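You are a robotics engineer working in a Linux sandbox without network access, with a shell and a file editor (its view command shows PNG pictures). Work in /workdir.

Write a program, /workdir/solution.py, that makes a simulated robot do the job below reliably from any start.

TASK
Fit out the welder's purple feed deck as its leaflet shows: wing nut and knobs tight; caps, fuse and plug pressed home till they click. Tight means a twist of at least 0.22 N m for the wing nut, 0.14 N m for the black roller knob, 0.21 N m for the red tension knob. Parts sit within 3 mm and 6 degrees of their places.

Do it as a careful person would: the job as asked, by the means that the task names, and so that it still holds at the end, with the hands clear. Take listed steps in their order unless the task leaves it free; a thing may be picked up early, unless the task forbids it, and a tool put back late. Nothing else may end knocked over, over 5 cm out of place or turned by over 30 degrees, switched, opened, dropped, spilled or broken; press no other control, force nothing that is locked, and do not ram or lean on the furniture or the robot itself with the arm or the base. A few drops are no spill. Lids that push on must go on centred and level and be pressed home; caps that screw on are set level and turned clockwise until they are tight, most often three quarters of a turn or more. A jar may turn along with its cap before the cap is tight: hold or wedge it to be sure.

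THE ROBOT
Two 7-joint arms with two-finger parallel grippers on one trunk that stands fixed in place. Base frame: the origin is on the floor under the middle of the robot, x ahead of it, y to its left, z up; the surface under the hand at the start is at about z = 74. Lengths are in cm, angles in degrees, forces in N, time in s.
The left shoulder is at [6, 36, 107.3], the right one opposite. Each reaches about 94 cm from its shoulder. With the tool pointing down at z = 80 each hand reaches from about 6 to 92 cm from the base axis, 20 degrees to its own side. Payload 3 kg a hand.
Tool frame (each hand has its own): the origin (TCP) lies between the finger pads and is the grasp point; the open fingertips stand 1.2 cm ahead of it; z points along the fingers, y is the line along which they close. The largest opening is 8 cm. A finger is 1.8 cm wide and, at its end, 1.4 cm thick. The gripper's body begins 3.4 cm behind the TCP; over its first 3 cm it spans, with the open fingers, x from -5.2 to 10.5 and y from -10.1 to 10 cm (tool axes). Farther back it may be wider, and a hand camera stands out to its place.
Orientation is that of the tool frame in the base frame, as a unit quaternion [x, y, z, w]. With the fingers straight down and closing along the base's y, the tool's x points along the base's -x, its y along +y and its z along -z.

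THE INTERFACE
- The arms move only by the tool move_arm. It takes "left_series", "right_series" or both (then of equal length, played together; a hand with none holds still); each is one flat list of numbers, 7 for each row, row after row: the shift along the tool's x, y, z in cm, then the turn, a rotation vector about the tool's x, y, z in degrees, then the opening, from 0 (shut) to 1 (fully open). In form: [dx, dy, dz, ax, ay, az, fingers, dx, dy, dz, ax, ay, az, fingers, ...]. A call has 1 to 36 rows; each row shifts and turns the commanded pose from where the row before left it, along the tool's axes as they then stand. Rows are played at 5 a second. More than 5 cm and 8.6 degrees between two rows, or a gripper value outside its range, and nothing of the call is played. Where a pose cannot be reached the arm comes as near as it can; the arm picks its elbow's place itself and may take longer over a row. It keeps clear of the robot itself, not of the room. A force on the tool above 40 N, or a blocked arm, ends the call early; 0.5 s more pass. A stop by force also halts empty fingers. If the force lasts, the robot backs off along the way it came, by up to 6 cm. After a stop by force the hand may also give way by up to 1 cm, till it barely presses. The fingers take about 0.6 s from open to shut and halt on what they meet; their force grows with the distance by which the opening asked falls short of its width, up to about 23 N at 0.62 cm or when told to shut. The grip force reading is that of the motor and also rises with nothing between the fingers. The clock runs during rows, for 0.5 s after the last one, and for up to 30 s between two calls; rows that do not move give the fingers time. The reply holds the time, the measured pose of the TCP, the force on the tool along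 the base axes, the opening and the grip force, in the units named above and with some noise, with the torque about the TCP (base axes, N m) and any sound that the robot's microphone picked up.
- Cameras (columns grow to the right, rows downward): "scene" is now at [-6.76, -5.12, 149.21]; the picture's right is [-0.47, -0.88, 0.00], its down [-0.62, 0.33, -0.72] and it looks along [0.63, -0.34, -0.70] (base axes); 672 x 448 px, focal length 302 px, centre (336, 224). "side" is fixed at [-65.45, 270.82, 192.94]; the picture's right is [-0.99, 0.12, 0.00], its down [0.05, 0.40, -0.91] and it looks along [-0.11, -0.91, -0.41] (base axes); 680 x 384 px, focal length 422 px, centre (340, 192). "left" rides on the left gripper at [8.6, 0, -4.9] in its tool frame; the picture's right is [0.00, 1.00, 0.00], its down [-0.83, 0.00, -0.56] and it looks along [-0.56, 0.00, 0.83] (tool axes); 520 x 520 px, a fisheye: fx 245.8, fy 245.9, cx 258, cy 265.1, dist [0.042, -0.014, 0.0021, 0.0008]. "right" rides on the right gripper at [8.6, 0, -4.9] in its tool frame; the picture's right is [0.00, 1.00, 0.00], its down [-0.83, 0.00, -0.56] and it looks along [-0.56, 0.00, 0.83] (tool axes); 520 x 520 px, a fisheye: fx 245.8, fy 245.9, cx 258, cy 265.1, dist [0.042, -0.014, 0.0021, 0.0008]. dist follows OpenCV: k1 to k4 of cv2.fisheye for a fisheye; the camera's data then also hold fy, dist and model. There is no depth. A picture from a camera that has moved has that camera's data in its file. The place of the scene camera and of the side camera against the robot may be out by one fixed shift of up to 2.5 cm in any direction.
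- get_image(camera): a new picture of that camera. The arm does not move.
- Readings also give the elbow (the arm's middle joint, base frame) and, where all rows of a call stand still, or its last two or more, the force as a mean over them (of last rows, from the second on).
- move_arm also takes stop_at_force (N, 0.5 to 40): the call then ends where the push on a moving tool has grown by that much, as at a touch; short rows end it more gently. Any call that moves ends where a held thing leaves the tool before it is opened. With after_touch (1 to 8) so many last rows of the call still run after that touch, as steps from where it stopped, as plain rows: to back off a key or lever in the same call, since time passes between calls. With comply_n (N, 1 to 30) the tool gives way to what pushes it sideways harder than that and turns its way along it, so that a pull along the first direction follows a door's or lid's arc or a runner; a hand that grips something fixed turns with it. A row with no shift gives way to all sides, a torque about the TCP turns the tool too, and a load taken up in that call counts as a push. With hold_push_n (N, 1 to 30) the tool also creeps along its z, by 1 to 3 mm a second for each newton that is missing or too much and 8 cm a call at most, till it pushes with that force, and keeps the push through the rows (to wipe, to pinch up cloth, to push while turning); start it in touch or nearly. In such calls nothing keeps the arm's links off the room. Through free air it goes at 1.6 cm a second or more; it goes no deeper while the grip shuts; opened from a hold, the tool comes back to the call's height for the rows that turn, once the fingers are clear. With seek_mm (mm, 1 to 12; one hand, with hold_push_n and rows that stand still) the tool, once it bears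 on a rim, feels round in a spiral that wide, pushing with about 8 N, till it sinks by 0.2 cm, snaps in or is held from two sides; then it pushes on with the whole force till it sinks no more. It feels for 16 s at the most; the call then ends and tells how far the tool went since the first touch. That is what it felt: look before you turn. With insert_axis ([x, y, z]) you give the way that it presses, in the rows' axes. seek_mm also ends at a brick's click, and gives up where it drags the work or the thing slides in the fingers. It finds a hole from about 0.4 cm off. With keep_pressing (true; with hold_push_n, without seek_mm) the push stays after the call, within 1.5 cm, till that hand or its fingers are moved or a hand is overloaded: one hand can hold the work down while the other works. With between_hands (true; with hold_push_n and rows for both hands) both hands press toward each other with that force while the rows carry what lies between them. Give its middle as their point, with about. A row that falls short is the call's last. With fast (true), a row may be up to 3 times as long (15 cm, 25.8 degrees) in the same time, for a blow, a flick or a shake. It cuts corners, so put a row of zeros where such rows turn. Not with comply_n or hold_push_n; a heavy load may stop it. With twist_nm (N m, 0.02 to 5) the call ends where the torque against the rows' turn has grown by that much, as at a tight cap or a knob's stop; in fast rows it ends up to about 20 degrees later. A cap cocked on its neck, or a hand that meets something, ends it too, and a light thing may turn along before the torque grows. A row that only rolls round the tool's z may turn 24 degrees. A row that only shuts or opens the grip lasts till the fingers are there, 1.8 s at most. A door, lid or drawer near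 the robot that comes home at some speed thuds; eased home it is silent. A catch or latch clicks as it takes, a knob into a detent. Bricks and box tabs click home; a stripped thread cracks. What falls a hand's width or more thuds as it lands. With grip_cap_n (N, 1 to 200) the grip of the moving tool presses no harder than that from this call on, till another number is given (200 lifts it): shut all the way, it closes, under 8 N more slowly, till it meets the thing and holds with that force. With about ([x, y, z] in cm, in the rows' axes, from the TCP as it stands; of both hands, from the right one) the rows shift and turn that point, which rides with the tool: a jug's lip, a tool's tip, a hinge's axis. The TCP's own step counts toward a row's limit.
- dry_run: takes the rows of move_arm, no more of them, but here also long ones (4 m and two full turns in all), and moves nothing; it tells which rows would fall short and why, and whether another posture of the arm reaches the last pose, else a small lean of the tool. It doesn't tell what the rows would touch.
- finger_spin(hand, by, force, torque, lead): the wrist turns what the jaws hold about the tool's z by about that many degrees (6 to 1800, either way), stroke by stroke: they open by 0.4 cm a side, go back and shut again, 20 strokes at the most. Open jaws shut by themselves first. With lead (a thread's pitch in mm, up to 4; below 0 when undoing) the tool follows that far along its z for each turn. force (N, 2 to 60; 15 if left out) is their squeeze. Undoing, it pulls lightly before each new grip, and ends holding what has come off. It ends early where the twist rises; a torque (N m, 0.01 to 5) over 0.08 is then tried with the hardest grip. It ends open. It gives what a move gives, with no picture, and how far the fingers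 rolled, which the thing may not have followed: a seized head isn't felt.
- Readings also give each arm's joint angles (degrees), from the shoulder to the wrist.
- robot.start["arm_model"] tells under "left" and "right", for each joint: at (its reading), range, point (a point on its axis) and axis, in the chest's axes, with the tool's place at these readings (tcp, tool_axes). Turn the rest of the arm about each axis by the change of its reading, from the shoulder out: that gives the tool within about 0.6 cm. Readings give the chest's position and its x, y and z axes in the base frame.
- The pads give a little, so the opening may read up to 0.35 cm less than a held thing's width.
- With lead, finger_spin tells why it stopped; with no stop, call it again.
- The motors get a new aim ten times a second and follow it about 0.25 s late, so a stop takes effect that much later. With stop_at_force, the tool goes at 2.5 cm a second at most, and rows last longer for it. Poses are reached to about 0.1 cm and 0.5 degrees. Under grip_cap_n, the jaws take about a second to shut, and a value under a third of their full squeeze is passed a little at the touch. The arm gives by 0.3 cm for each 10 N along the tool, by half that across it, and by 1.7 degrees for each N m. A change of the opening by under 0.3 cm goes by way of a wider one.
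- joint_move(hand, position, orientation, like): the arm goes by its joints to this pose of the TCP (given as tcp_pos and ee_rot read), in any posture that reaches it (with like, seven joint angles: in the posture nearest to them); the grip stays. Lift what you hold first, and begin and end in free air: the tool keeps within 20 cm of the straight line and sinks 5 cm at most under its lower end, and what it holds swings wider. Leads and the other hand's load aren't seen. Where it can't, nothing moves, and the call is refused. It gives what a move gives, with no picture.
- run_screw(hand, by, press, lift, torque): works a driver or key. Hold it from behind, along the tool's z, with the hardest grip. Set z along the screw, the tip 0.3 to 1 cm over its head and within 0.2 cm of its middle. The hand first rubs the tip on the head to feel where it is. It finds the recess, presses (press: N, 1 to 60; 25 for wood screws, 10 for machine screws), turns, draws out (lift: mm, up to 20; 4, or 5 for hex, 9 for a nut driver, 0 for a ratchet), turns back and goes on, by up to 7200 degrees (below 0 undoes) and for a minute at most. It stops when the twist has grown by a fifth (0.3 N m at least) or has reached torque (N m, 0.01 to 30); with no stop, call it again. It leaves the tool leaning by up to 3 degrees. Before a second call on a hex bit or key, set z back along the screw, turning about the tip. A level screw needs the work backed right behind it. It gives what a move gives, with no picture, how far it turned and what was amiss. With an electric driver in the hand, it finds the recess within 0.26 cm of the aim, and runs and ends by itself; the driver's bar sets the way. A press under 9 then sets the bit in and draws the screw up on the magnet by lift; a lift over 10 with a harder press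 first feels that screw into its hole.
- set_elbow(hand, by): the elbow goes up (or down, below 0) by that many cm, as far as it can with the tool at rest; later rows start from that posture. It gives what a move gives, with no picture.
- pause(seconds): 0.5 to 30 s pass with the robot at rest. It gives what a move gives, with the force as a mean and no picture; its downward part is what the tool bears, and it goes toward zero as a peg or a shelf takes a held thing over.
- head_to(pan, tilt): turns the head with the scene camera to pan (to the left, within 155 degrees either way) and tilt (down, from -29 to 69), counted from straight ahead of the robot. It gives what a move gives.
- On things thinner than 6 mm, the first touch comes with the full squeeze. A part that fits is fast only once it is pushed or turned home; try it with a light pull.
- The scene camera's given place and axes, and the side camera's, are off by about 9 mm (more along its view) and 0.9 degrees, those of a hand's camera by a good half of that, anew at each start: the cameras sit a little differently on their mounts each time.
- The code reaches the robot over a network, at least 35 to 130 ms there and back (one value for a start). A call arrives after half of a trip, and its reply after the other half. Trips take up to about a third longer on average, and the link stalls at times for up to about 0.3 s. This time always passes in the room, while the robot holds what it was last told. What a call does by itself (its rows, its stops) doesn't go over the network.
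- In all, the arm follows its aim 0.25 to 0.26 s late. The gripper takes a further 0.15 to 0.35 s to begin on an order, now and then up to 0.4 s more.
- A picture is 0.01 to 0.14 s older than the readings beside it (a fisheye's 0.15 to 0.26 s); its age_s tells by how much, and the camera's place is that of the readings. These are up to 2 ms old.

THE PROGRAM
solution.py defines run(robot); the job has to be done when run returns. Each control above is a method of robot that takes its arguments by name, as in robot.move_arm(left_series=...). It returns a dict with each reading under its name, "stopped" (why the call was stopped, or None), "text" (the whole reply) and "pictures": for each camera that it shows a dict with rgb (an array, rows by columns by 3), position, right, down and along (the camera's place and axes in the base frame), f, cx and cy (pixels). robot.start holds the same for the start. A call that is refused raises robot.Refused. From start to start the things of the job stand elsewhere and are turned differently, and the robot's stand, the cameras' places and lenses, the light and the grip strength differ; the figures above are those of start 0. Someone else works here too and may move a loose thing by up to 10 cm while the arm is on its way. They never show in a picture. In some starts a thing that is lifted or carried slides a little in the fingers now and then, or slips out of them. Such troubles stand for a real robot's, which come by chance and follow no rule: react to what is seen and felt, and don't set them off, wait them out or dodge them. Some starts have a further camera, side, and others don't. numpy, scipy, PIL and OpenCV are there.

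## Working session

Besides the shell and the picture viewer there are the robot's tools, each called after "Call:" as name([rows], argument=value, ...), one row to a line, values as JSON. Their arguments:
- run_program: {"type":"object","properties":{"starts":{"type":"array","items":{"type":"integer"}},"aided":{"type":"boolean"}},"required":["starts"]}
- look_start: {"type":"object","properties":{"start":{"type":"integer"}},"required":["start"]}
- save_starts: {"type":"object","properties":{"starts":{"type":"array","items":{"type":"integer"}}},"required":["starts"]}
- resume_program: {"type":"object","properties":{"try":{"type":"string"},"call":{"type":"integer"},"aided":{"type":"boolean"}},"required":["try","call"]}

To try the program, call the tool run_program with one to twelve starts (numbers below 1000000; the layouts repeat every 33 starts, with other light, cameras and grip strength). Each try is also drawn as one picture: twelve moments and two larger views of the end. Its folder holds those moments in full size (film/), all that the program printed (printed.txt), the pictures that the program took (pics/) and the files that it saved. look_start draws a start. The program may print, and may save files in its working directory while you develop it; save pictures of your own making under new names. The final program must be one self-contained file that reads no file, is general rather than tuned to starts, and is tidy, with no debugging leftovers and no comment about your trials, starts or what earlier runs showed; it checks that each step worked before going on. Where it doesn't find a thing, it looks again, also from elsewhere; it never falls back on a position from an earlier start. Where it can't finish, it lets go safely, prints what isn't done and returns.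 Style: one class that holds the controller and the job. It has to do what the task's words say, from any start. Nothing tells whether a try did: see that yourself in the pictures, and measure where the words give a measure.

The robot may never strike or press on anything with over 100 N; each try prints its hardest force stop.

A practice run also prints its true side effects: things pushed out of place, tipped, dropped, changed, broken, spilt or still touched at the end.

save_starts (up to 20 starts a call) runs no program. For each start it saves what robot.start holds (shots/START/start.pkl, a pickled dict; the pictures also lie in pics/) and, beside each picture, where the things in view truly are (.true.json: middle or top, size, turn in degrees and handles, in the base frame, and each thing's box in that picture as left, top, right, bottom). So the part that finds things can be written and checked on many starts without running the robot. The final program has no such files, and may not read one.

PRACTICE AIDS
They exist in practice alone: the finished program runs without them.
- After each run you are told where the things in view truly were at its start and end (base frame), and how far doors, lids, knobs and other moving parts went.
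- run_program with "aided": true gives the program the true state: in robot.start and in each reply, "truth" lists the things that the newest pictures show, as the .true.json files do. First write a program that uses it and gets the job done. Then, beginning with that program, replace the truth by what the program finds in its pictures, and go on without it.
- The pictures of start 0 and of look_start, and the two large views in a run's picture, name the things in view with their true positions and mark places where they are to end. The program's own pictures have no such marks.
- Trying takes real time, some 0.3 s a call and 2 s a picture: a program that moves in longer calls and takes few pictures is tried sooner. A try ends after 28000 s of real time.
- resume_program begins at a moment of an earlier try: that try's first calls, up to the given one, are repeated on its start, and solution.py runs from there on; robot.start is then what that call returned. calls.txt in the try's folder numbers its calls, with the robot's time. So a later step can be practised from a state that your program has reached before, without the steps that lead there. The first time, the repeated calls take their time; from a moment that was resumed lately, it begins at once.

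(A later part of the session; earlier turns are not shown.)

View /workdir/v/a.png

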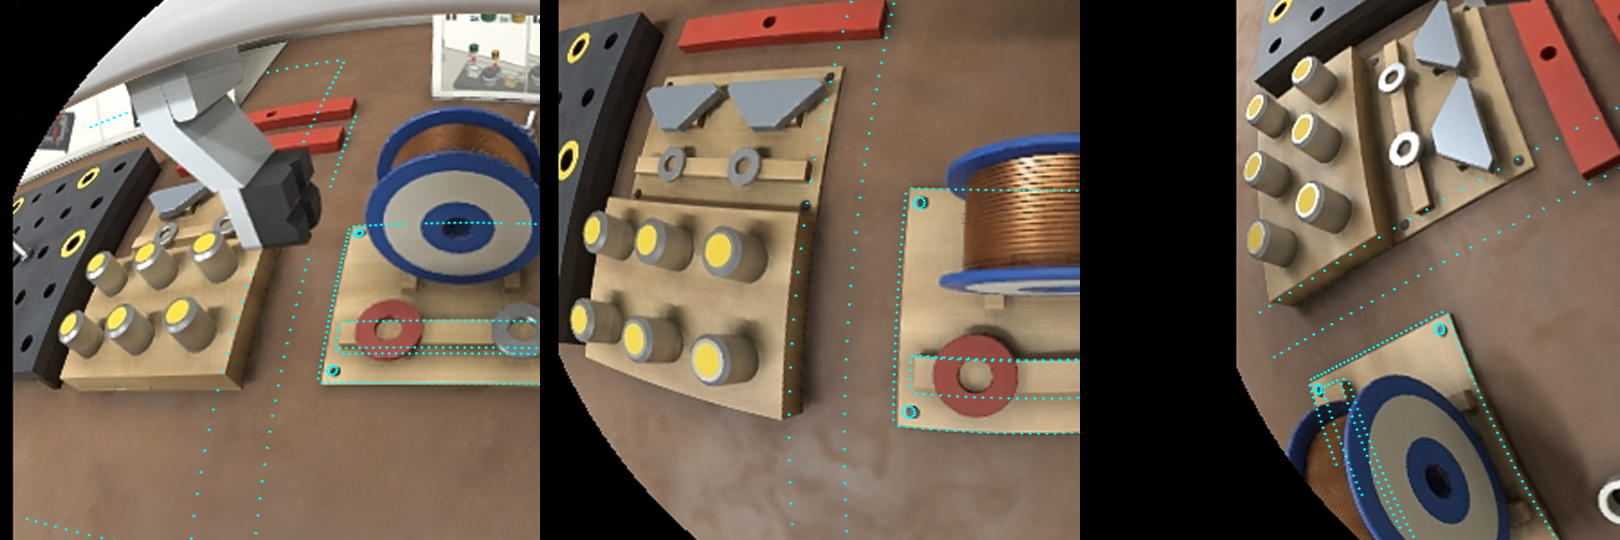

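```bash
cd /workdir && ls && wc -l src/*.py exp/*.py && cat build.sh && cat src/10_geometry.py src/20_robot.py
```

```text
__pycache__
ba.py
base0.py
build.sh
deck.pkl
deckviews.pkl
dev.py
exp
exp_head.py
geo.py
kin0.py
lib.py
mont.py
off.py
pics
runs
runs_006_start1.npy
shots
show.sh
shp.py
solution.py
src
start0
t1.py
t10.py
t11.py
t12.py
t13.py
t14.py
t15.py
t16.py
t17.py
t18.py
t19.py
t2.py
t20.py
t3.py
t4.py
t5.py
t6.py
t7.py
t8.py
t9.py
tab.py
v
  221 src/10_geometry.py
  154 src/20_robot.py
   93 src/30_shapes.py
  202 src/40_vision.py
   27 src/49_class.py
  218 src/50_motion.py
  126 src/55_looking.py
  113 src/60_handling.py
   96 src/65_fitting.py
   53 exp/closeups.py
   67 exp/dev.py
   10 exp/m1.py
   25 exp/m2.py
    5 exp/r0.py
   18 exp/r1.py
   12 exp/r2.py
    4 exp/survey.py
   17 exp/world.py
 1461 total
#!/bin/bash
# usage: build.sh [extra files...]
cd /workdir; cat src/[1-8]*.py "$@" > solution.py; python3 -m py_compile solution.py
import itertools

import cv2
import numpy as np
from scipy import ndimage
from scipy.optimize import linear_sum_assignment
from scipy.spatial.transform import Rotation

# Lengths are in cm, angles in degrees, forces in N. A pose is a 4 x 4 matrix.

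UP = np.array([0.0, 0.0, 1.0])


def unit(v):
    v = np.asarray(v, float)
    return v / np.maximum(np.linalg.norm(v, axis=-1, keepdims=True), 1e-12)


def shift(x=0.0, y=0.0, z=0.0):
    pose = np.eye(4)
    pose[:3, 3] = x, y, z
    return pose


def turn(x=0.0, y=0.0, z=0.0):
    """Pose that turns by a rotation vector."""
    pose = np.eye(4)
    pose[:3, :3] = cv2.Rodrigues(np.radians([float(x), float(y), float(z)]))[0]
    return pose


def nudge(six):
    return shift(*six[:3]) @ turn(*six[3:])


def inverse(pose):
    out = np.eye(4)
    out[:3, :3] = pose[:3, :3].T
    out[:3, 3] = -pose[:3, :3].T @ pose[:3, 3]
    return out


def carry(pose, points):
    return np.asarray(points, float) @ pose[:3, :3].T + pose[:3, 3]


def rotation_vector(pose):
    return Rotation.from_matrix(pose[:3, :3]).as_rotvec(degrees=True)


def blend(a, b, share):
    """Pose on the straight way from a to b."""
    pose = a @ turn(*(share * rotation_vector(inverse(a) @ b)))
    pose[:3, 3] += share * (b[:3, 3] - a[:3, 3])
    return pose


def gap(a, b):
    """Distance and angle between two poses."""
    return np.linalg.norm(a[:3, 3] - b[:3, 3]), np.linalg.norm(rotation_vector(inverse(a) @ b))


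def yaw_of(pose):
    return np.degrees(np.arctan2(pose[1, 0], pose[0, 0]))


def tilt_of(pose):
    return np.degrees(np.arccos(np.clip(pose[2, 2], -1, 1)))


def wrap(angle, period=360.0):
    return (angle + period / 2) % period - period / 2


# ---- Fisheye camera. A view holds a picture, its lens and the camera's pose. ----

def lens_factor(lens, theta):
    k, square = lens["dist"], theta * theta
    return 1 + square * (k[0] + square * (k[1] + square * (k[2] + square * k[3])))


def project(lens, camera, points):
    q = carry(inverse(camera), points)
    radius = np.maximum(np.hypot(q[..., 0], q[..., 1]), 1e-9)
    theta = np.arctan2(radius, q[..., 2])
    scale = theta * lens_factor(lens, np.minimum(theta, 1.6)) / radius
    return q[..., :2] * scale[..., None] * lens["focal"] + lens["centre"]


def rays(lens, camera, pixels):
    flat = (np.asarray(pixels, float) - lens["centre"]) / lens["focal"]
    radius = np.maximum(np.linalg.norm(flat, axis=-1), 1e-9)
    theta = radius
    for _ in range(6):
        theta = radius / lens_factor(lens, theta)
    local = np.concatenate([flat * (np.sin(theta) / radius)[..., None], np.cos(theta)[..., None]], -1)
    return local @ camera[:3, :3].T


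def sample(image, pixels):
    """Interpolated values of an image at an array of pixel places."""
    flat = np.asarray(pixels, np.float32).reshape(-1, 2)
    padded = np.zeros((len(flat) // 256 + 1, 256, 2), np.float32)
    padded.reshape(-1, 2)[:len(flat)] = flat
    values = cv2.remap(image, padded, None, cv2.INTER_LINEAR)
    return values.reshape(-1, *image.shape[2:])[:len(flat)].reshape(*np.shape(pixels)[:-1], *image.shape[2:])


# ---- Shapes. A thing is a list of solids: convex outlines drawn up along their own z. ----

def circle(radius, x=0.0, y=0.0):
    angles = np.arange(24) * np.pi / 12
    return np.c_[x + radius * np.cos(angles), y + radius * np.sin(angles)]


def rectangle(length, width, x=0.0, y=0.0):
    return np.array([[1, 1], [-1, 1], [-1, -1], [1, -1]]) * [length / 2, width / 2] + [x, y]


def is_round(outline):
    return len(outline) == 24


def side_planes(outline):
    along = unit(np.roll(outline, -1, 0) - outline)
    normals = np.c_[along[:, 1], -along[:, 0], np.zeros(len(outline))]
    return normals, (normals[:, :2] * outline).sum(1)


def line_samples(a, b, spacing):
    a, b = np.asarray(a, float), np.asarray(b, float)
    count = max(1, int(np.linalg.norm(b - a) / spacing))
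    shares = (np.arange(count)[:, None] + 0.75) / (count + 0.5)
    return np.c_[a + shares * (b - a), np.tile(unit(b - a), (count, 1))]


def loop_samples(outline, z, spacing):
    if is_round(outline):
        centre = outline.mean(0)
        radius = np.linalg.norm(outline[0] - centre)
        angles = np.linspace(0, 2 * np.pi, max(12, int(2 * np.pi * radius / spacing)), endpoint=False)
        cos, sin = np.cos(angles), np.sin(angles)
        return np.c_[centre[0] + radius * cos, centre[1] + radius * sin, 0 * cos + z, -sin, cos, 0 * cos]
    return np.vstack([line_samples([*a, z], [*b, z], spacing) for a, b in zip(outline, np.roll(outline, -1, 0))])


def solid(outline, low, high, holes=(), frame=np.eye(4), drawn="top foot sides", spacing=0.15):
    """A prism with through holes; drawn names the edges that a picture shows."""
    outline = np.asarray(outline, float)
    edges = [np.zeros((0, 6))]
    if "top" in drawn:
        edges += [loop_samples(loop, high, spacing) for loop in (outline, *holes)]
    if "foot" in drawn:
        edges.append(loop_samples(outline, low, spacing))
    if "sides" in drawn and not is_round(outline):
        edges += [line_samples([*corner, low], [*corner, high], spacing) for corner in outline]
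    edges = np.vstack(edges)
    normals, offsets = side_planes(outline)
    corners = np.vstack([np.c_[outline, np.full(len(outline), z)] for z in (low, high)])
    return {"outline": outline, "low": low, "high": high, "frame": frame, "back": inverse(frame), "spacing": spacing,
            "planes": (np.vstack([normals, UP, -UP]), np.r_[offsets, high, -low]),
            "holes": [side_planes(hole) for hole in holes], "corners": carry(frame, corners),
            "flanks": "sides" in drawn and is_round(outline),
            "edges": np.c_[carry(frame, edges[:, :3]), edges[:, 3:] @ frame[:3, :3].T]}


def crossing(planes, eye, directions, margin):
    """Where rays from the eye enter and leave a convex region, in lengths of their directions."""
    normals, offsets = planes
    rate = directions @ normals.T
    reach = (offsets + margin - normals @ eye) / np.where(np.abs(rate) < 1e-9, 1e-9, rate)
    return np.where(rate <= -1e-9, reach, -np.inf).max(1), np.where(rate > -1e-9, reach, np.inf).min(1)


def hidden(solids, pose, eye, points, margin=-0.015):
    """Which points the thing at this pose hides from the eye."""
    result = np.zeros(len(points), bool)
    back = inverse(pose)
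    for piece in solids:
        local = piece["back"] @ back
        origin = carry(local, eye)
        directions = carry(local, points) - origin
        enter, leave = crossing(piece["planes"], origin, directions, margin)
        enter, leave = np.maximum(enter, 0), np.minimum(leave, 1)
        blocked = enter < leave
        for hole in piece["holes"]:
            hole_in, hole_out = crossing(hole, origin, directions, -margin)
            blocked &= ~((hole_in <= enter) & (hole_out >= leave))
        result |= blocked
    return result


def visible_edges(solids, pose, eye):
    """Points and tangents, in the thing's own frame, of the edges that the eye sees."""
    local_eye = carry(inverse(pose), eye)
    edges = [piece["edges"] for piece in solids]
    for piece in solids:
        if piece["flanks"]:
            centre = piece["outline"].mean(0)
            radius = np.linalg.norm(piece["outline"][0] - centre)
            toward = carry(piece["back"], local_eye)[:2] - centre
            if np.linalg.norm(toward) > 1.05 * radius:
                spread = np.arccos(radius / np.linalg.norm(toward))
                for angle in np.arctan2(toward[1], toward[0]) + np.array([spread, -spread]):
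                    foot = centre + radius * np.array([np.cos(angle), np.sin(angle)])
                    ends = carry(piece["frame"], [[*foot, piece["low"]], [*foot, piece["high"]]])
                    edges.append(line_samples(*ends, piece["spacing"]))
    edges = np.vstack(edges)
    return edges[~hidden(solids, np.eye(4), local_eye, edges[:, :3])]


def clearance(solids, pose, points):
    """Distance of each point from the thing; negative inside it, a little short near corners."""
    back = inverse(pose)
    nearest = np.full(len(points), np.inf)
    for piece in solids:
        normals, offsets = piece["planes"]
        out = carry(piece["back"] @ back, points) @ normals.T - offsets
        side, ends = out[:, :-2].max(1), out[:, -2:].max(1)
        nearest = np.minimum(nearest, np.where((side > 0) & (ends > 0), np.hypot(side, ends), np.maximum(side, ends)))
    return nearest


# ---- The robot's body, as points that each keep a distance from other things. ----

HANDS = ("right", "left")
SIDE = {"left": 1.0, "right": -1.0}
OTHER = {"left": "right", "right": "left"}
PARKING = {"left": [(35, 42, 108), (42, 36, 108)], "right": [(35, -37, 112), (40, -30, 112)]}
FINGERS_DOWN = np.diag([-1.0, 1.0, -1.0, 1.0])
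FULL_OPENING = 8.0
FINGERTIP = 1.2
CAMERA = np.array([8.6, 0.0, -4.9])
HOVER = 4.0
LIFT = 3.0
LEANS = (0, *(sign * lean for lean in (12, 22, 32, 42, 52) for sign in (-1, 1)))


def tool_pose(position, yaw=0.0, lean=0.0):
    """Tool looking along the yaw, fingers down; a lean swings the fingertips forward."""
    return shift(*position) @ turn(z=yaw) @ turn(y=-lean) @ FINGERS_DOWN


def facing(point, seen_at, yaw=0.0, lean=0.0):
    """Tool pose in which the point has the tool coordinates seen_at."""
    return tool_pose(point, yaw, lean) @ shift(*-np.asarray(seen_at, float))


def split_turn(pose):
    """A tool's orientation as a tip about a level axis after a yaw."""
    down = -pose[:3, 2]
    axis = np.cross(UP, down)
    tip = unit(axis) * np.degrees(np.arctan2(np.linalg.norm(axis), down[2]))
    return tip, yaw_of(turn(*-tip) @ pose @ FINGERS_DOWN)


def grid(xs, ys, zs, keep):
    return np.array([[x, y, z, keep] for x in xs for y in ys for z in zs], float)


def finger_points():
    """One finger; y counts outward from the face of its pad."""
    rings = []
    for z in np.r_[1.2, 0.8, 0.35, -0.1, -0.5, -1.05, -1.6, -2.2, -2.8]:
        slant = np.clip((-0.5 - z) / 1.7, 0, 1)
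        ring = grid(np.linspace(-1, 1, 5) * (0.9 + 0.15 * slant),
                    np.linspace(0.9 * slant, 1.4 + 1.2 * slant, 4), [z], 0.05 + 0.1 * slant)
        rim = np.ones((5, 4), bool)
        rim[1:-1, 1:-1] = z == 1.2
        rings.append(ring[rim.ravel()])
    return np.vstack(rings)


FINGER = finger_points()
PALM = np.vstack([
    grid([-1.9, -0.65, 0.65, 1.9], np.linspace(-9.5, 9.5, 19), [-3.5], 0.35),
    grid([-1.9, 1.9], np.linspace(-9.8, 9.8, 13), [-4.6, -6.5, -9.0], 0.65),
    grid([-5.1, -4.0, -2.9], [-1.7, 0.0, 1.7], [-3.7, -5.4, -7.2], 0.35),
    grid([9.2], [-1.2, 0.0, 1.2], [-4.0], 0.4),
    grid([7.3], [-1.2, 0.0, 1.2], [-5.3], 0.4),
    grid([10.6], [-1.2, 0.0, 1.2], [-6.0], 0.5),
    grid([5.0, 8.8], [0.0], [-7.5], 1.4),
    grid([0.0], [0.0], [-12.5, -16.0, -20.0, -23.5], 5.4),
    grid([0.0], [-7.5, 7.5], [-12.0], 3.0)])

# Balls round the links: the joint that moves it last, the joint it lies at, its offset with the arm
# stretched upright (forward, toward the other arm, up), and its radius.
ARM_BALLS = (
    (1, 1, (0, 0, 12), 7.5), (2, 2, (0, 0, -10), 7.5), (2, 2, (2, 0, -2), 7.5),
    (2, 3, (0, 6, 0), 7.2), (3, 3, (0, -6, 0), 7.2), (3, 3, (-8, 0, 9), 7.2), (4, 4, (0, 0, -22), 6.8),
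    (4, 4, (0, 6, -14), 5.5), (4, 4, (0, 8, -7), 5.2), (4, 4, (0, 8, 0), 6.0), (5, 5, (0, 0, 0), 6.6))

HAND_BALLS = np.vstack([grid([0.0], [-7.0, 0.0, 7.0], [-6.0, -18.0], 7.0), [[9.0, 0.0, -6.0, 4.0], [0.0, 0.0, 0.0, 8.0]]])

GRIPPER_SOLIDS = [solid(rectangle(4.6, 21.0), -10.0, -3.2, drawn="")]
FINGER_SOLIDS = [solid(rectangle(1.9, 1.55, y=0.68), -0.55, 1.25, drawn=""),
                 solid([[-0.5, 0.4], [-0.5, 1.5], [-2.2, 2.75], [-3.4, 2.75], [-3.4, 0.7], [-2.1, 0.7]],
                       -1.1, 1.1, frame=turn(y=-90), drawn="")]


def placed(pose, points):
    return np.c_[carry(pose, points[:, :3]), points[:, 3]]


def hand_points(opening):
    finger = FINGER + [0, opening / 2, 0, 0]
    return np.vstack([finger, finger * [1, -1, 1, 1], PALM])


def read_chain(model, chest, side):
    """An arm's joints with all readings at zero, in the base frame."""
    chain = {"axes": unit(np.array(model["axis"]) @ chest[:3, :3].T), "points": carry(chest, model["point"]),
             "range": np.array(model["range"], float), "tool": chest @ shift(*model["tcp"])}
    chain["tool"][:3, :3] = Rotation.from_matrix(chest[:3, :3] @ np.array(model["tool_axes"]).T).as_matrix()
    _, chain["points"], chain["axes"], chain["tool"] = forward(chain, -np.array(model["at"]))
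    chain["links"] = np.array([ball[0] for ball in ARM_BALLS])
    chain["balls"] = np.array([[*(chain["points"][at] + np.multiply(offset, [1, -side, 1])), 1.0]
                               for _, at, offset, _ in ARM_BALLS])
    return chain


def forward(chain, joints):
    """The links' displacements, the joints' points and axes, and the tool's pose."""
    steps = np.tile(np.eye(4), (7, 1, 1))
    steps[:, :3, :3] = Rotation.from_rotvec(chain["axes"] * np.radians(joints)[:, None]).as_matrix()
    steps[:, :3, 3] = chain["points"] - np.einsum("nij,nj->ni", steps[:, :3, :3], chain["points"])
    for index in range(1, 7):
        steps[index] = steps[index - 1] @ steps[index]
    points = np.einsum("nij,nj->ni", steps[:, :3, :3], chain["points"]) + steps[:, :3, 3]
    return steps, points, np.einsum("nij,nj->ni", steps[:, :3, :3], chain["axes"]), steps[6] @ chain["tool"]


def bearing_of(chain, pose):
    """Direction in which the wrist lies from the shoulder when the tool has this pose."""
    reach = pose[:3, 3] - 20 * pose[:3, 2] - chain["points"][0]
    return np.degrees(np.arctan2(reach[1], reach[0]))


def arm_points(chain, joints):
    centres = np.einsum("nij,nj->ni", forward(chain, joints)[0][chain["links"]], chain["balls"])
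    return np.c_[centres[:, :3], [ball[3] for ball in ARM_BALLS]]


def solve_joints(chain, joints, goal, swivel=None, rounds=8):
    """Joint angles for a tool pose, by the least change or with the elbow swung left by swivel; or None."""
    joints = np.array(joints, float)
    for _ in range(rounds):
        _, points, axes, tool = forward(chain, joints)
        error = np.r_[(goal[:3, 3] - tool[:3, 3]) / 50, cv2.Rodrigues(goal[:3, :3] @ tool[:3, :3].T)[0].ravel()]
        jacobian = np.vstack([np.cross(axes, tool[:3, 3] - points).T / 50, axes.T])
        if swivel is not None:
            line, upper = points[4] - points[0], points[3] - points[0]
            share = upper @ line / (line @ line)
            left = unit(np.cross(UP, line))
            elbow_rate = np.cross(axes, points[3] - points) @ left * (np.arange(7) < 3)
            wrist_rate = np.cross(axes, points[4] - points) @ left * (np.arange(7) < 4)
            wanted = np.linalg.norm(upper - share * line) * np.sin(np.radians(swivel))
            error = np.r_[error, (wanted - upper @ left) / 400]
            jacobian = np.vstack([jacobian, (elbow_rate - share * wrist_rate) / 400])
        if np.abs(error).max() < 5e-4:
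            low, high = chain["range"].T
            return joints if ((joints > low + 4) & (joints < high - 4)).all() and joints[3] > 30 else None
        step = np.degrees(jacobian.T @ np.linalg.solve(jacobian @ jacobian.T + 1e-5 * np.eye(len(error)), error))
        joints += step * min(1.0, 25 / np.abs(step).max())
        joints[3] = max(joints[3], 28.0)
    return None


def way_poses(start, goal, laps=0, step=4.0, angle=7.5):
    """Poses from start (left out) to goal; laps adds whole turns to the change of yaw."""
    (tip_a, yaw_a), (tip_b, yaw_b) = split_turn(start), split_turn(goal)
    swing = wrap(yaw_b - yaw_a) + 360 * laps
    count = int(max(gap(start, goal)[0] / step, (abs(swing) + np.linalg.norm(tip_b - tip_a)) / angle)) + 1
    return [shift(*(start[:3, 3] + share * (goal[:3, 3] - start[:3, 3]))) @ turn(*(tip_a + share * (tip_b - tip_a)))
            @ turn(z=yaw_a + share * swing) @ FINGERS_DOWN for share in np.arange(1, count + 1) / count]
```

```bash
cd /workdir && cat src/30_shapes.py src/40_vision.py
```

```text
# ---- The things of the job. Each frame has its origin under the thing's middle, z up. ----

TABLE = 74.0
DECK_TOP = 4.0
SPINDLE, PIVOT, STUD, SHAFT = (0.5, 8.2), (2.8, -2.5), (2.8, -12.5), (-1.2, -7.5)
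INLET, OUTLET, FUSE, PLUG = (0.3, -3.6), (0.3, -11.4), (-6.4, -3.8), (-6.4, -10.4)

DECK = [
    solid(rectangle(16.4, 28.4), 0, DECK_TOP, drawn="top", spacing=0.6),
    solid(rectangle(16.8, 28.8), 0, DECK_TOP - 0.3, drawn=""),
    solid(rectangle(8.2, 13.2, 0.5, -7.4), DECK_TOP, 5.2, spacing=0.35,
          holes=[rectangle(1.36, 2.06, *INLET), rectangle(1.36, 2.06, *OUTLET)]),
    solid(rectangle(3.0, 11.4, -6.4, -7.5), DECK_TOP, 5.4, spacing=0.35,
          holes=[rectangle(1.26, 1.66, *FUSE), circle(0.21, -6.4, -9.45), circle(0.21, -6.4, -11.35)]),
    solid(circle(1.5, *SPINDLE), DECK_TOP, 5.8, spacing=0.3),
    solid(circle(0.73, *SPINDLE), 5.8, 12.15, drawn="sides", spacing=0.3),
    solid(circle(0.4, *SPINDLE), 12.15, 13.15, drawn="top sides"),
    solid(circle(0.5, *PIVOT), 5.2, 7.0, drawn="top sides"),
    solid(circle(0.4, *STUD), 5.2, 6.9, drawn="top sides"),
    solid(circle(0.9, *SHAFT), 5.2, 5.95, drawn="top sides"),
    solid(rectangle(1.0, 1.0, *SHAFT), 5.95, 7.05, drawn="top sides"),
    solid(circle(0.28, *SHAFT), 7.05, 7.8, drawn="top sides"),
    *(solid(circle(0.27, x, y), DECK_TOP - 0.1, DECK_TOP + 0.02, drawn="top")
      for x in (-7.4, 7.4) for y in (-13.4, 0.0, 13.4))]

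CRADLE = [
    solid(rectangle(12.4, 15.5), 0, 0.6, drawn="top", spacing=0.4),
    solid(rectangle(1.8, 13.5, -3.4, 0.0), 0.6, 1.3, spacing=0.4),
    *(solid(rectangle(6.0, 0.8, 2.9, y), 0.6, 1.4, drawn="") for y in (-3.7, 2.9)),
    *(solid(circle(0.3, x, y), 0.55, 0.65, drawn="top") for x in (-5.4, 5.4) for y in (-6.95, 6.95))]


def ring(radius, height, bore, low=0.0, **options):
    return solid(circle(radius), low, height, [circle(bore)], **options)


def grip(width, z, yaw=0.0, x=0.0, y=0.0, roll=0.0, length=0.0):
    """A place to pinch a part. The fingers close along the y of its frame; length is that of flat faces."""
    return {"width": width, "length": length, "frame": shift(x, y, z) @ turn(z=yaw) @ turn(x=roll)}


def part(solids, period, grips, place, seat, entry, fixing="loose", yaw=0.0, torque=0.0, two_sided=False):
    """A part looks the same after a turn by period (0: round). Going onto the deck at place, its foot
    meets the post or socket at the height entry and ends at the height seat."""
    corners = np.vstack([piece["corners"] for piece in solids])
    return {"solids": solids, "period": period, "grips": grips, "fixing": fixing, "torque": torque,
            "seat": shift(*place, seat) @ turn(z=yaw), "travel": entry - seat, "corners": corners, "two_sided": two_sided,
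            "height": corners[:, 2].max(), "radius": np.hypot(*corners[:, :2].T).max()}


WING = [[0.75, 0.2], [1.46, 0.48], [2.28, 1.58], [2.1, 2.36], [1.41, 2.34], [0.75, 1.16]]
GUIDE = [solid(rectangle(2.0, 1.3), 0, 3.3), solid(circle(0.3), -1.68, 1.68, frame=shift(z=2.68) @ turn(y=90))]
GUIDE_GRIPS = [grip(1.3, 2.7, length=3.4), grip(2.0, 1.3, 90)]
PIN = (1.6, -7.5)

PARTS = {
    "brake washer": part([ring(1.98, 0.4, 0.8)], 0, [grip(4.0, 0.4)], SPINDLE, 5.8, 12.15, two_sided=True),
    "spool": part([ring(5.0, 0.28, 0.85, spacing=0.3), ring(5.0, 4.4, 0.85, low=4.12, spacing=0.3),
                   solid(circle(4.25), 0.28, 4.12, drawn="sides"),
                   *(ring(radius, 4.41, 0.85, low=-0.01, drawn="top foot", spacing=0.3) for radius in (4.0, 2.0))],
                  0, [grip(4.4, 2.2, x=3.2, roll=90)], SPINDLE, 6.2, 12.15),
    "spool washer": part([ring(1.78, 0.38, 0.8)], 0, [grip(3.6, 0.4)], SPINDLE, 10.6, 12.15, two_sided=True),
    "collar": part([ring(1.2, 1.36, 0.8)], 0, [grip(2.4, 0.85)], SPINDLE, 11.0, 12.15, two_sided=True),
    "wing nut": part([solid(circle(1.08), 0, 0.27, drawn="top"), ring(0.83, 1.14, 0.44, low=0.27, drawn="top sides"),
                      *(solid(WING, -0.24, 0.24, frame=turn(z=angle) @ turn(x=90)) for angle in (0, 180))],
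                     180, [grip(1.66, 1.05)], SPINDLE, 12.4, 13.15, "screw", torque=0.22),
    "drive roller": part([solid(circle(1.5), 0, 1.18, [rectangle(1.07, 1.07)])], 90,
                         [grip(3.0, 0.85, yaw) for yaw in range(0, 90, 15)], SHAFT, 6.0, 7.05, two_sided=True),
    "black knob": part([ring(1.27, 1.8, 0.32, low=0.55), solid(circle(0.7), 0, 0.55, drawn="")], 0,
                       [grip(2.6, 1.15)], SHAFT, 7.2, 7.8, "screw", torque=0.14),
    "inlet guide": part(GUIDE, 180, GUIDE_GRIPS, INLET, 4.0, 5.2, yaw=90),
    "outlet guide": part(GUIDE, 180, GUIDE_GRIPS, OUTLET, 4.0, 5.2, yaw=90),
    "pressure arm": part([solid(rectangle(12.2, 2.0), 0, 1.0, [circle(0.54, -5.0), circle(0.44, 5.0)], spacing=0.25),
                          solid(rectangle(2.38, 1.12, 0, -1.54), 0, 1.0),
                          solid(circle(0.4, 0, -1.2), 1.0, 2.65, drawn="top sides")], 360,
                         [grip(0.8, 1.85, 90, y=-1.2), grip(3.1, 0.8, y=-0.55)], (2.8, -7.5), 5.2, 7.0, yaw=-90),
    "idler bearing": part([ring(1.2, 0.79, 0.43), ring(0.99, 0.8, 0.64, low=0.78, drawn="top")], 0,
                          [grip(2.4, 0.8)], PIN, 6.2, 7.9, two_sided=True),
    "green cap": part([solid(circle(0.85), 0, 1.25)], 0, [grip(1.7, 0.95)], PIVOT, 6.2, 7.0, "click"),
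    "yellow cap": part([solid(circle(0.7), 0, 1.25)], 0, [grip(1.4, 0.95)], PIN, 7.0, 7.9, "click"),
    "red knob": part([ring(1.37, 2.6, 0.43, low=0.5), solid(circle(0.8), 0, 0.5, drawn="")], 0,
                     [grip(2.8, 2.0)], STUD, 6.2, 6.9, "screw", torque=0.21),
    "fuse": part([solid(rectangle(1.6, 1.2), 0, 2.7), solid(rectangle(1.2, 0.8), 2.7, 2.71, drawn="top")], 180,
                 [grip(1.2, 2.2, length=1.6), grip(1.6, 2.2, 90, length=1.2)], FUSE, 4.0, 5.4, "click", yaw=90),
    "plug": part([solid(rectangle(3.16, 1.33), 1.3, 3.54),
                  *(solid(circle(0.17, x), 0, 1.3, drawn="foot sides") for x in (-0.95, 0.95))], 180,
                 [grip(1.4, 2.6, length=3.2), grip(3.2, 2.6, 90)], PLUG, 4.1, 5.4, "click", yaw=90)}

LEAFLET = [solid(rectangle(32.2, 42.2, 16.1), -0.4, 0, frame=shift(z=0.5) @ turn(y=-57), drawn="top", spacing=1.0),
           solid([[0, 0], [20, 0], [17.5, 27]], -21.1, 21.1, frame=turn(x=90), drawn="")]
HOLDER = [solid(rectangle(2.8, 4.8), 0, 1.5, [circle(0.26, 0, y) for y in (-0.95, 0.95)])]


# ---- Seeing. ----

def make_view(picture, tool, opening, mount, offset=np.zeros(3)):
    nominal = shift(*picture["position"] + offset)
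    nominal[:3, :3] = Rotation.from_matrix(np.array([picture[axis] for axis in ("right", "down", "along")]).T).as_matrix()
    lens = {"dist": picture["dist"], "focal": np.array([picture["f"], picture["fy"]]),
            "centre": np.array([picture["cx"], picture["cy"]])}
    rgb = np.ascontiguousarray(picture["rgb"])
    rows, columns = np.indices(rgb.shape[:2])
    inside = np.hypot(columns - lens["centre"][0], rows - lens["centre"][1]) < 268
    inside[:3] = inside[-3:] = inside[:, :3] = inside[:, -3:] = False
    jaws = [tool @ turn(z=angle) @ shift(y=opening / 2) for angle in (0, 180)]
    return {"rgb": rgb, "soft": cv2.GaussianBlur(rgb.astype(np.float32), (0, 0), 0.6), "lens": lens,
            "inside": inside.astype(np.float32), "nominal": nominal, "camera": nominal @ nudge(mount), "tool": tool,
            "covers": [(GRIPPER_SOLIDS, tool), *((FINGER_SOLIDS, jaw) for jaw in jaws)]}


def in_sight(view, points, covers=()):
    """Which points lie in the picture and behind neither the hand nor one of the covers (solids, pose)."""
    seen = sample(view["inside"], project(view["lens"], view["camera"], points)) > 0.99
    for solids, pose in (*view["covers"], *covers):
        if seen.any():
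            seen[seen] = ~hidden(solids, pose, view["camera"][:3, 3], points[seen], margin=0.0)
    return seen


def find_edges(view, points, tangents, reach):
    """For each point of a model's edge: its pixel, the edge's normal, how far off the picture has it, a weight."""
    pixels = project(view["lens"], view["camera"], points)
    along = unit(project(view["lens"], view["camera"], points + 0.01 * tangents) - pixels)
    normals = np.c_[along[:, 1], -along[:, 0]]
    step = 0.25 if reach < 5 else 0.5
    half = int(0.5 / step)
    offsets = np.arange(-reach - 1, reach + 1.01, step)
    line = pixels[:, None] + offsets[:, None] * normals[:, None]
    profile = sum(sample(view["soft"], line + k * along[:, None]) for k in (-1, 0, 1)) / 3
    slope = np.linalg.norm(profile[:, 2 * half:] - profile[:, :-2 * half], axis=2)
    offsets, inner = offsets[half:-half], slope[:, 1:-1]
    merit = np.sqrt(inner) * np.exp(-0.5 * (offsets[1:-1] / (0.6 * reach)) ** 2) \
        * ((inner >= slope[:, :-2]) & (inner > slope[:, 2:]))
    best = merit.argmax(1) + 1
    before, peak, after = (slope[np.arange(len(best)), best + k] for k in (-1, 0, 1))
    found = offsets[best] + step * np.clip(0.5 * (before - after) / np.minimum(before - 2 * peak + after, -1e-6), -1, 1)
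    return pixels, normals, found, np.minimum(peak / 20, 1) * ((merit.max(1) > 0) & (peak > 4))


def fit_edges(solids, pose, views, spread, reaches, covers=(), mount=None, axes=None):
    """Moves a thing till its edges lie on those of the pictures.

    spread tells how uncertain the pose is, along and about its own axes or those of the pose axes. With mount,
    the camera's seat on the hand is fitted too, in place. Returns the pose and the share of the edges that match.
    """
    axes = pose if axes is None else axes
    start, within, moved = pose, inverse(axes) @ pose, np.zeros(6)
    stiffness = 1 / np.square(np.r_[spread, [] if mount is None else [0.8] * 3 + [0.9] * 3] + 1e-6)
    steps = 1e-3 * np.eye(6)
    share = 0.0
    for reach in reaches:
        rates, misses, weights = [], [], []
        for view in views:
            edges = visible_edges(solids, pose, view["camera"][:3, 3])
            edges = edges[in_sight(view, carry(pose, edges[:, :3]), covers)] if len(edges) else edges
            if len(edges) < 3:
                continue
            points = carry(pose, edges[:, :3])
            pixels, normals, miss, weight = find_edges(view, points, edges[:, 3:] @ pose[:3, :3].T, reach)
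            trials = [(view["camera"], carry(axes @ nudge(moved + step) @ within, edges[:, :3])) for step in steps]
            if mount is not None:
                trials += [(view["nominal"] @ nudge(mount + step), points) for step in steps]
            rates.append(np.transpose([((project(view["lens"], *trial) - pixels) * normals).sum(1) / 1e-3
                                       for trial in trials]))
            misses.append(miss)
            weights.append(weight)
        if not rates:
            return start, 0.0
        rate, miss, weight = np.vstack(rates), np.concatenate(misses), np.concatenate(weights)
        so_far = moved if mount is None else np.r_[moved, mount]
        change = np.zeros(len(so_far))
        for _ in range(6):
            trust = weight / (1 + ((miss - rate @ change) / (0.25 * reach)) ** 2) / max(1.0, reach / 1.5) ** 2
            change = np.linalg.solve(rate.T @ (rate * trust[:, None]) + np.diag(stiffness),
                                     rate.T @ (trust * miss) - stiffness * so_far)
        moved += change[:6]
        pose = axes @ nudge(moved) @ within
        if mount is not None:
            mount += change[6:]
            for view in views:
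                view["camera"] = view["nominal"] @ nudge(mount)
        share = np.mean((np.abs(miss - rate @ change) < 0.8) & (weight > 0))
    return pose, share


def ground_grid(pose, length, width, cell):
    """Points of a patch in the pose's x-y plane; rows run along x, columns along y."""
    xs, ys = (np.arange(-size / 2, size / 2 + 1e-6, cell) for size in (length, width))
    return carry(pose, np.stack([*np.meshgrid(xs, ys, indexing="ij"), np.zeros((len(xs), len(ys)))], -1))


def unwarp(view, points, covers=()):
    """The colours at an array of points, and which of them are in sight."""
    seen = in_sight(view, points.reshape(-1, 3), covers).reshape(points.shape[:-1])
    return sample(view["soft"], project(view["lens"], view["camera"], points)), seen


def spot_deck(view):
    """The likeliest pose of the deck, by its pale top, dark plates and purple sides; and how well it fits."""
    cell, best = 0.5, (None, -1.0)
    patch = ground_grid(np.eye(4), 21, 33, cell)
    flat = patch.reshape(-1, 3)
    top, dark = (clearance(solids, shift(z=-height), flat).reshape(patch.shape[:2]) < 0
                 for solids, height in ((DECK[:1], 2.0), (DECK[2:4], 4.6)))
    front = (patch[..., 0] < -8.3) & (np.abs(patch[..., 1]) < 14)
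    pattern = np.dstack([np.where(dark, -1.0, np.where(top, 1.0, -0.3)), front * 2.0]).astype(np.float32)
    for yaw in range(-30, 31, 5):
        plane = shift(65, -20, TABLE + DECK_TOP + 0.4) @ turn(z=yaw)
        points = ground_grid(plane, 80, 110, cell)
        colours, seen = unwarp(view, points)
        logs = np.log(colours + 4)
        light = logs.mean(2)
        purple = np.minimum(logs[..., 0], logs[..., 2]) - logs[..., 1]
        image = np.dstack([light - np.median(light[seen]), 4 * np.clip(purple, 0, 0.4)]) * seen[..., None]
        scores = cv2.matchTemplate(image.astype(np.float32), pattern, cv2.TM_CCOEFF_NORMED)
        row, column = np.unravel_index(np.nan_to_num(scores).argmax(), scores.shape)
        if scores[row, column] > best[1]:
            middle = points[row + pattern.shape[0] // 2, column + pattern.shape[1] // 2]
            best = shift(*middle[:2], TABLE) @ turn(z=yaw), scores[row, column]
    return best


def log_colours(colours):
    """Brightness and two measures of hue that do not change with it."""
    logs = np.log(np.asarray(colours, np.float32) + 4)
    return np.stack([logs.mean(-1), logs[..., 0] - logs[..., 1], logs[..., 1] - logs[..., 2]], -1)


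def balance(views, deck):
    """The hue of the deck's pale top and of the table round it, as this camera shows them."""
    hues = []
    for patch in (ground_grid(deck @ shift(0, 6, DECK_TOP), 14, 12, 1.0), ground_grid(deck @ shift(-17, -8), 14, 44, 1.0)):
        found = [unwarp(view, patch, [(DECK[4:6], deck)]) for view in views]
        hues.append(np.median(log_colours(np.vstack([colours[seen] for colours, seen in found])), 0)[1:])
    return hues


def brownness(view, points, covers=()):
    """How much the picture looks like the table at these points (1; grey is 0), NaN out of sight."""
    colours, seen = unwarp(view, points, covers)
    white, brown = view["balance"]
    share = (log_colours(colours)[..., 1:] - white) @ (brown - white) / np.sum((brown - white) ** 2)
    return np.where(seen, np.clip(share, 0, 1), np.nan)


def known_mean(values, axis, least=1):
    """Mean of the values that are not NaN; NaN where fewer than least are."""
    count = np.sum(~np.isnan(values), axis)
    return np.where(count >= least, np.nansum(values, axis) / np.maximum(count, 1), np.nan)


def table_edge(views, start, breadth):
    """How far along the x of the start pose the table ends; None if it is not seen to."""
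    cell, length = 0.2, 60.0
    points = ground_grid(start @ shift(length / 2), length, breadth, cell)[:, ::5]
    brown = known_mean(np.array([brownness(view, points) for view in views]), 0)
    profile = known_mean(brown, 1, least=4)
    reach = int(2.0 / cell)
    drop = known_mean(np.array([profile[reach - k:len(profile) - reach - k] - profile[reach + k:len(profile) - reach + k]
                                for k in range(1, reach + 1)]), 0, least=reach)
    if not (drop > 0.3).any():
        return None
    return (np.nanargmax(drop) + reach) * cell


def spot_leaflets(views, deck):
    """Poses of the leaflets behind the deck, by the outline that their pale sheets have against the table."""
    across = np.linspace(-20, 20, 21)
    board = LEAFLET[0]["frame"]
    inner = [[0.8, y, 0] for y in across] + [[x, y, 0] for x in (1.5, 3, 4.5, 6, 7.5) for y in (-20.2, 20.2)]
    outer = [[-1.2, y, 0] for y in across] + [[x, y, 0] for x in (0, 1, 2, 3, 4) for y in (-22.6, 22.6)]
    points = np.vstack([carry(board, inner), outer])
    cell = 1.0
    places = ground_grid(deck @ shift(24, 30), 24, 120, cell)
    maps = {}
    best = np.full(places.shape[:2], -1.0), np.zeros(places.shape[:2])
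    for height in set(np.round(points[:, 2])):
        field = ground_grid(deck @ shift(24, 30, height), 44, 170, 0.5)
        maps[height] = known_mean(np.array([brownness(view, field, [(DECK[1:3], deck)]) for view in views]), 0).astype(np.float32)
    local = carry(inverse(deck), places)
    for yaw in range(-14, 15, 2):
        offsets = carry(turn(z=yaw), points)
        brown = np.array([sample(maps[round(z)], np.stack([local[..., 1] + y + 55, local[..., 0] + x - 2], -1) * 2)
                          for x, y, z in offsets])
        contrast = np.nan_to_num(brown[len(inner):] - brown[:len(inner)], nan=0.25)
        score = (contrast[:len(across)].mean(0) + contrast[len(across):].mean(0)) / 2
        best = np.maximum(score, best[0]), np.where(score > best[0], yaw, best[1])
    found = []
    for _ in range(2):
        row, column = np.unravel_index(best[0].argmax(), best[0].shape)
        found.append((deck @ shift(*local[row, column]) @ turn(z=best[1][row, column]), best[0][row, column]))
        best[0][:, max(0, column - 40):column + 40] = -1
    return found
```

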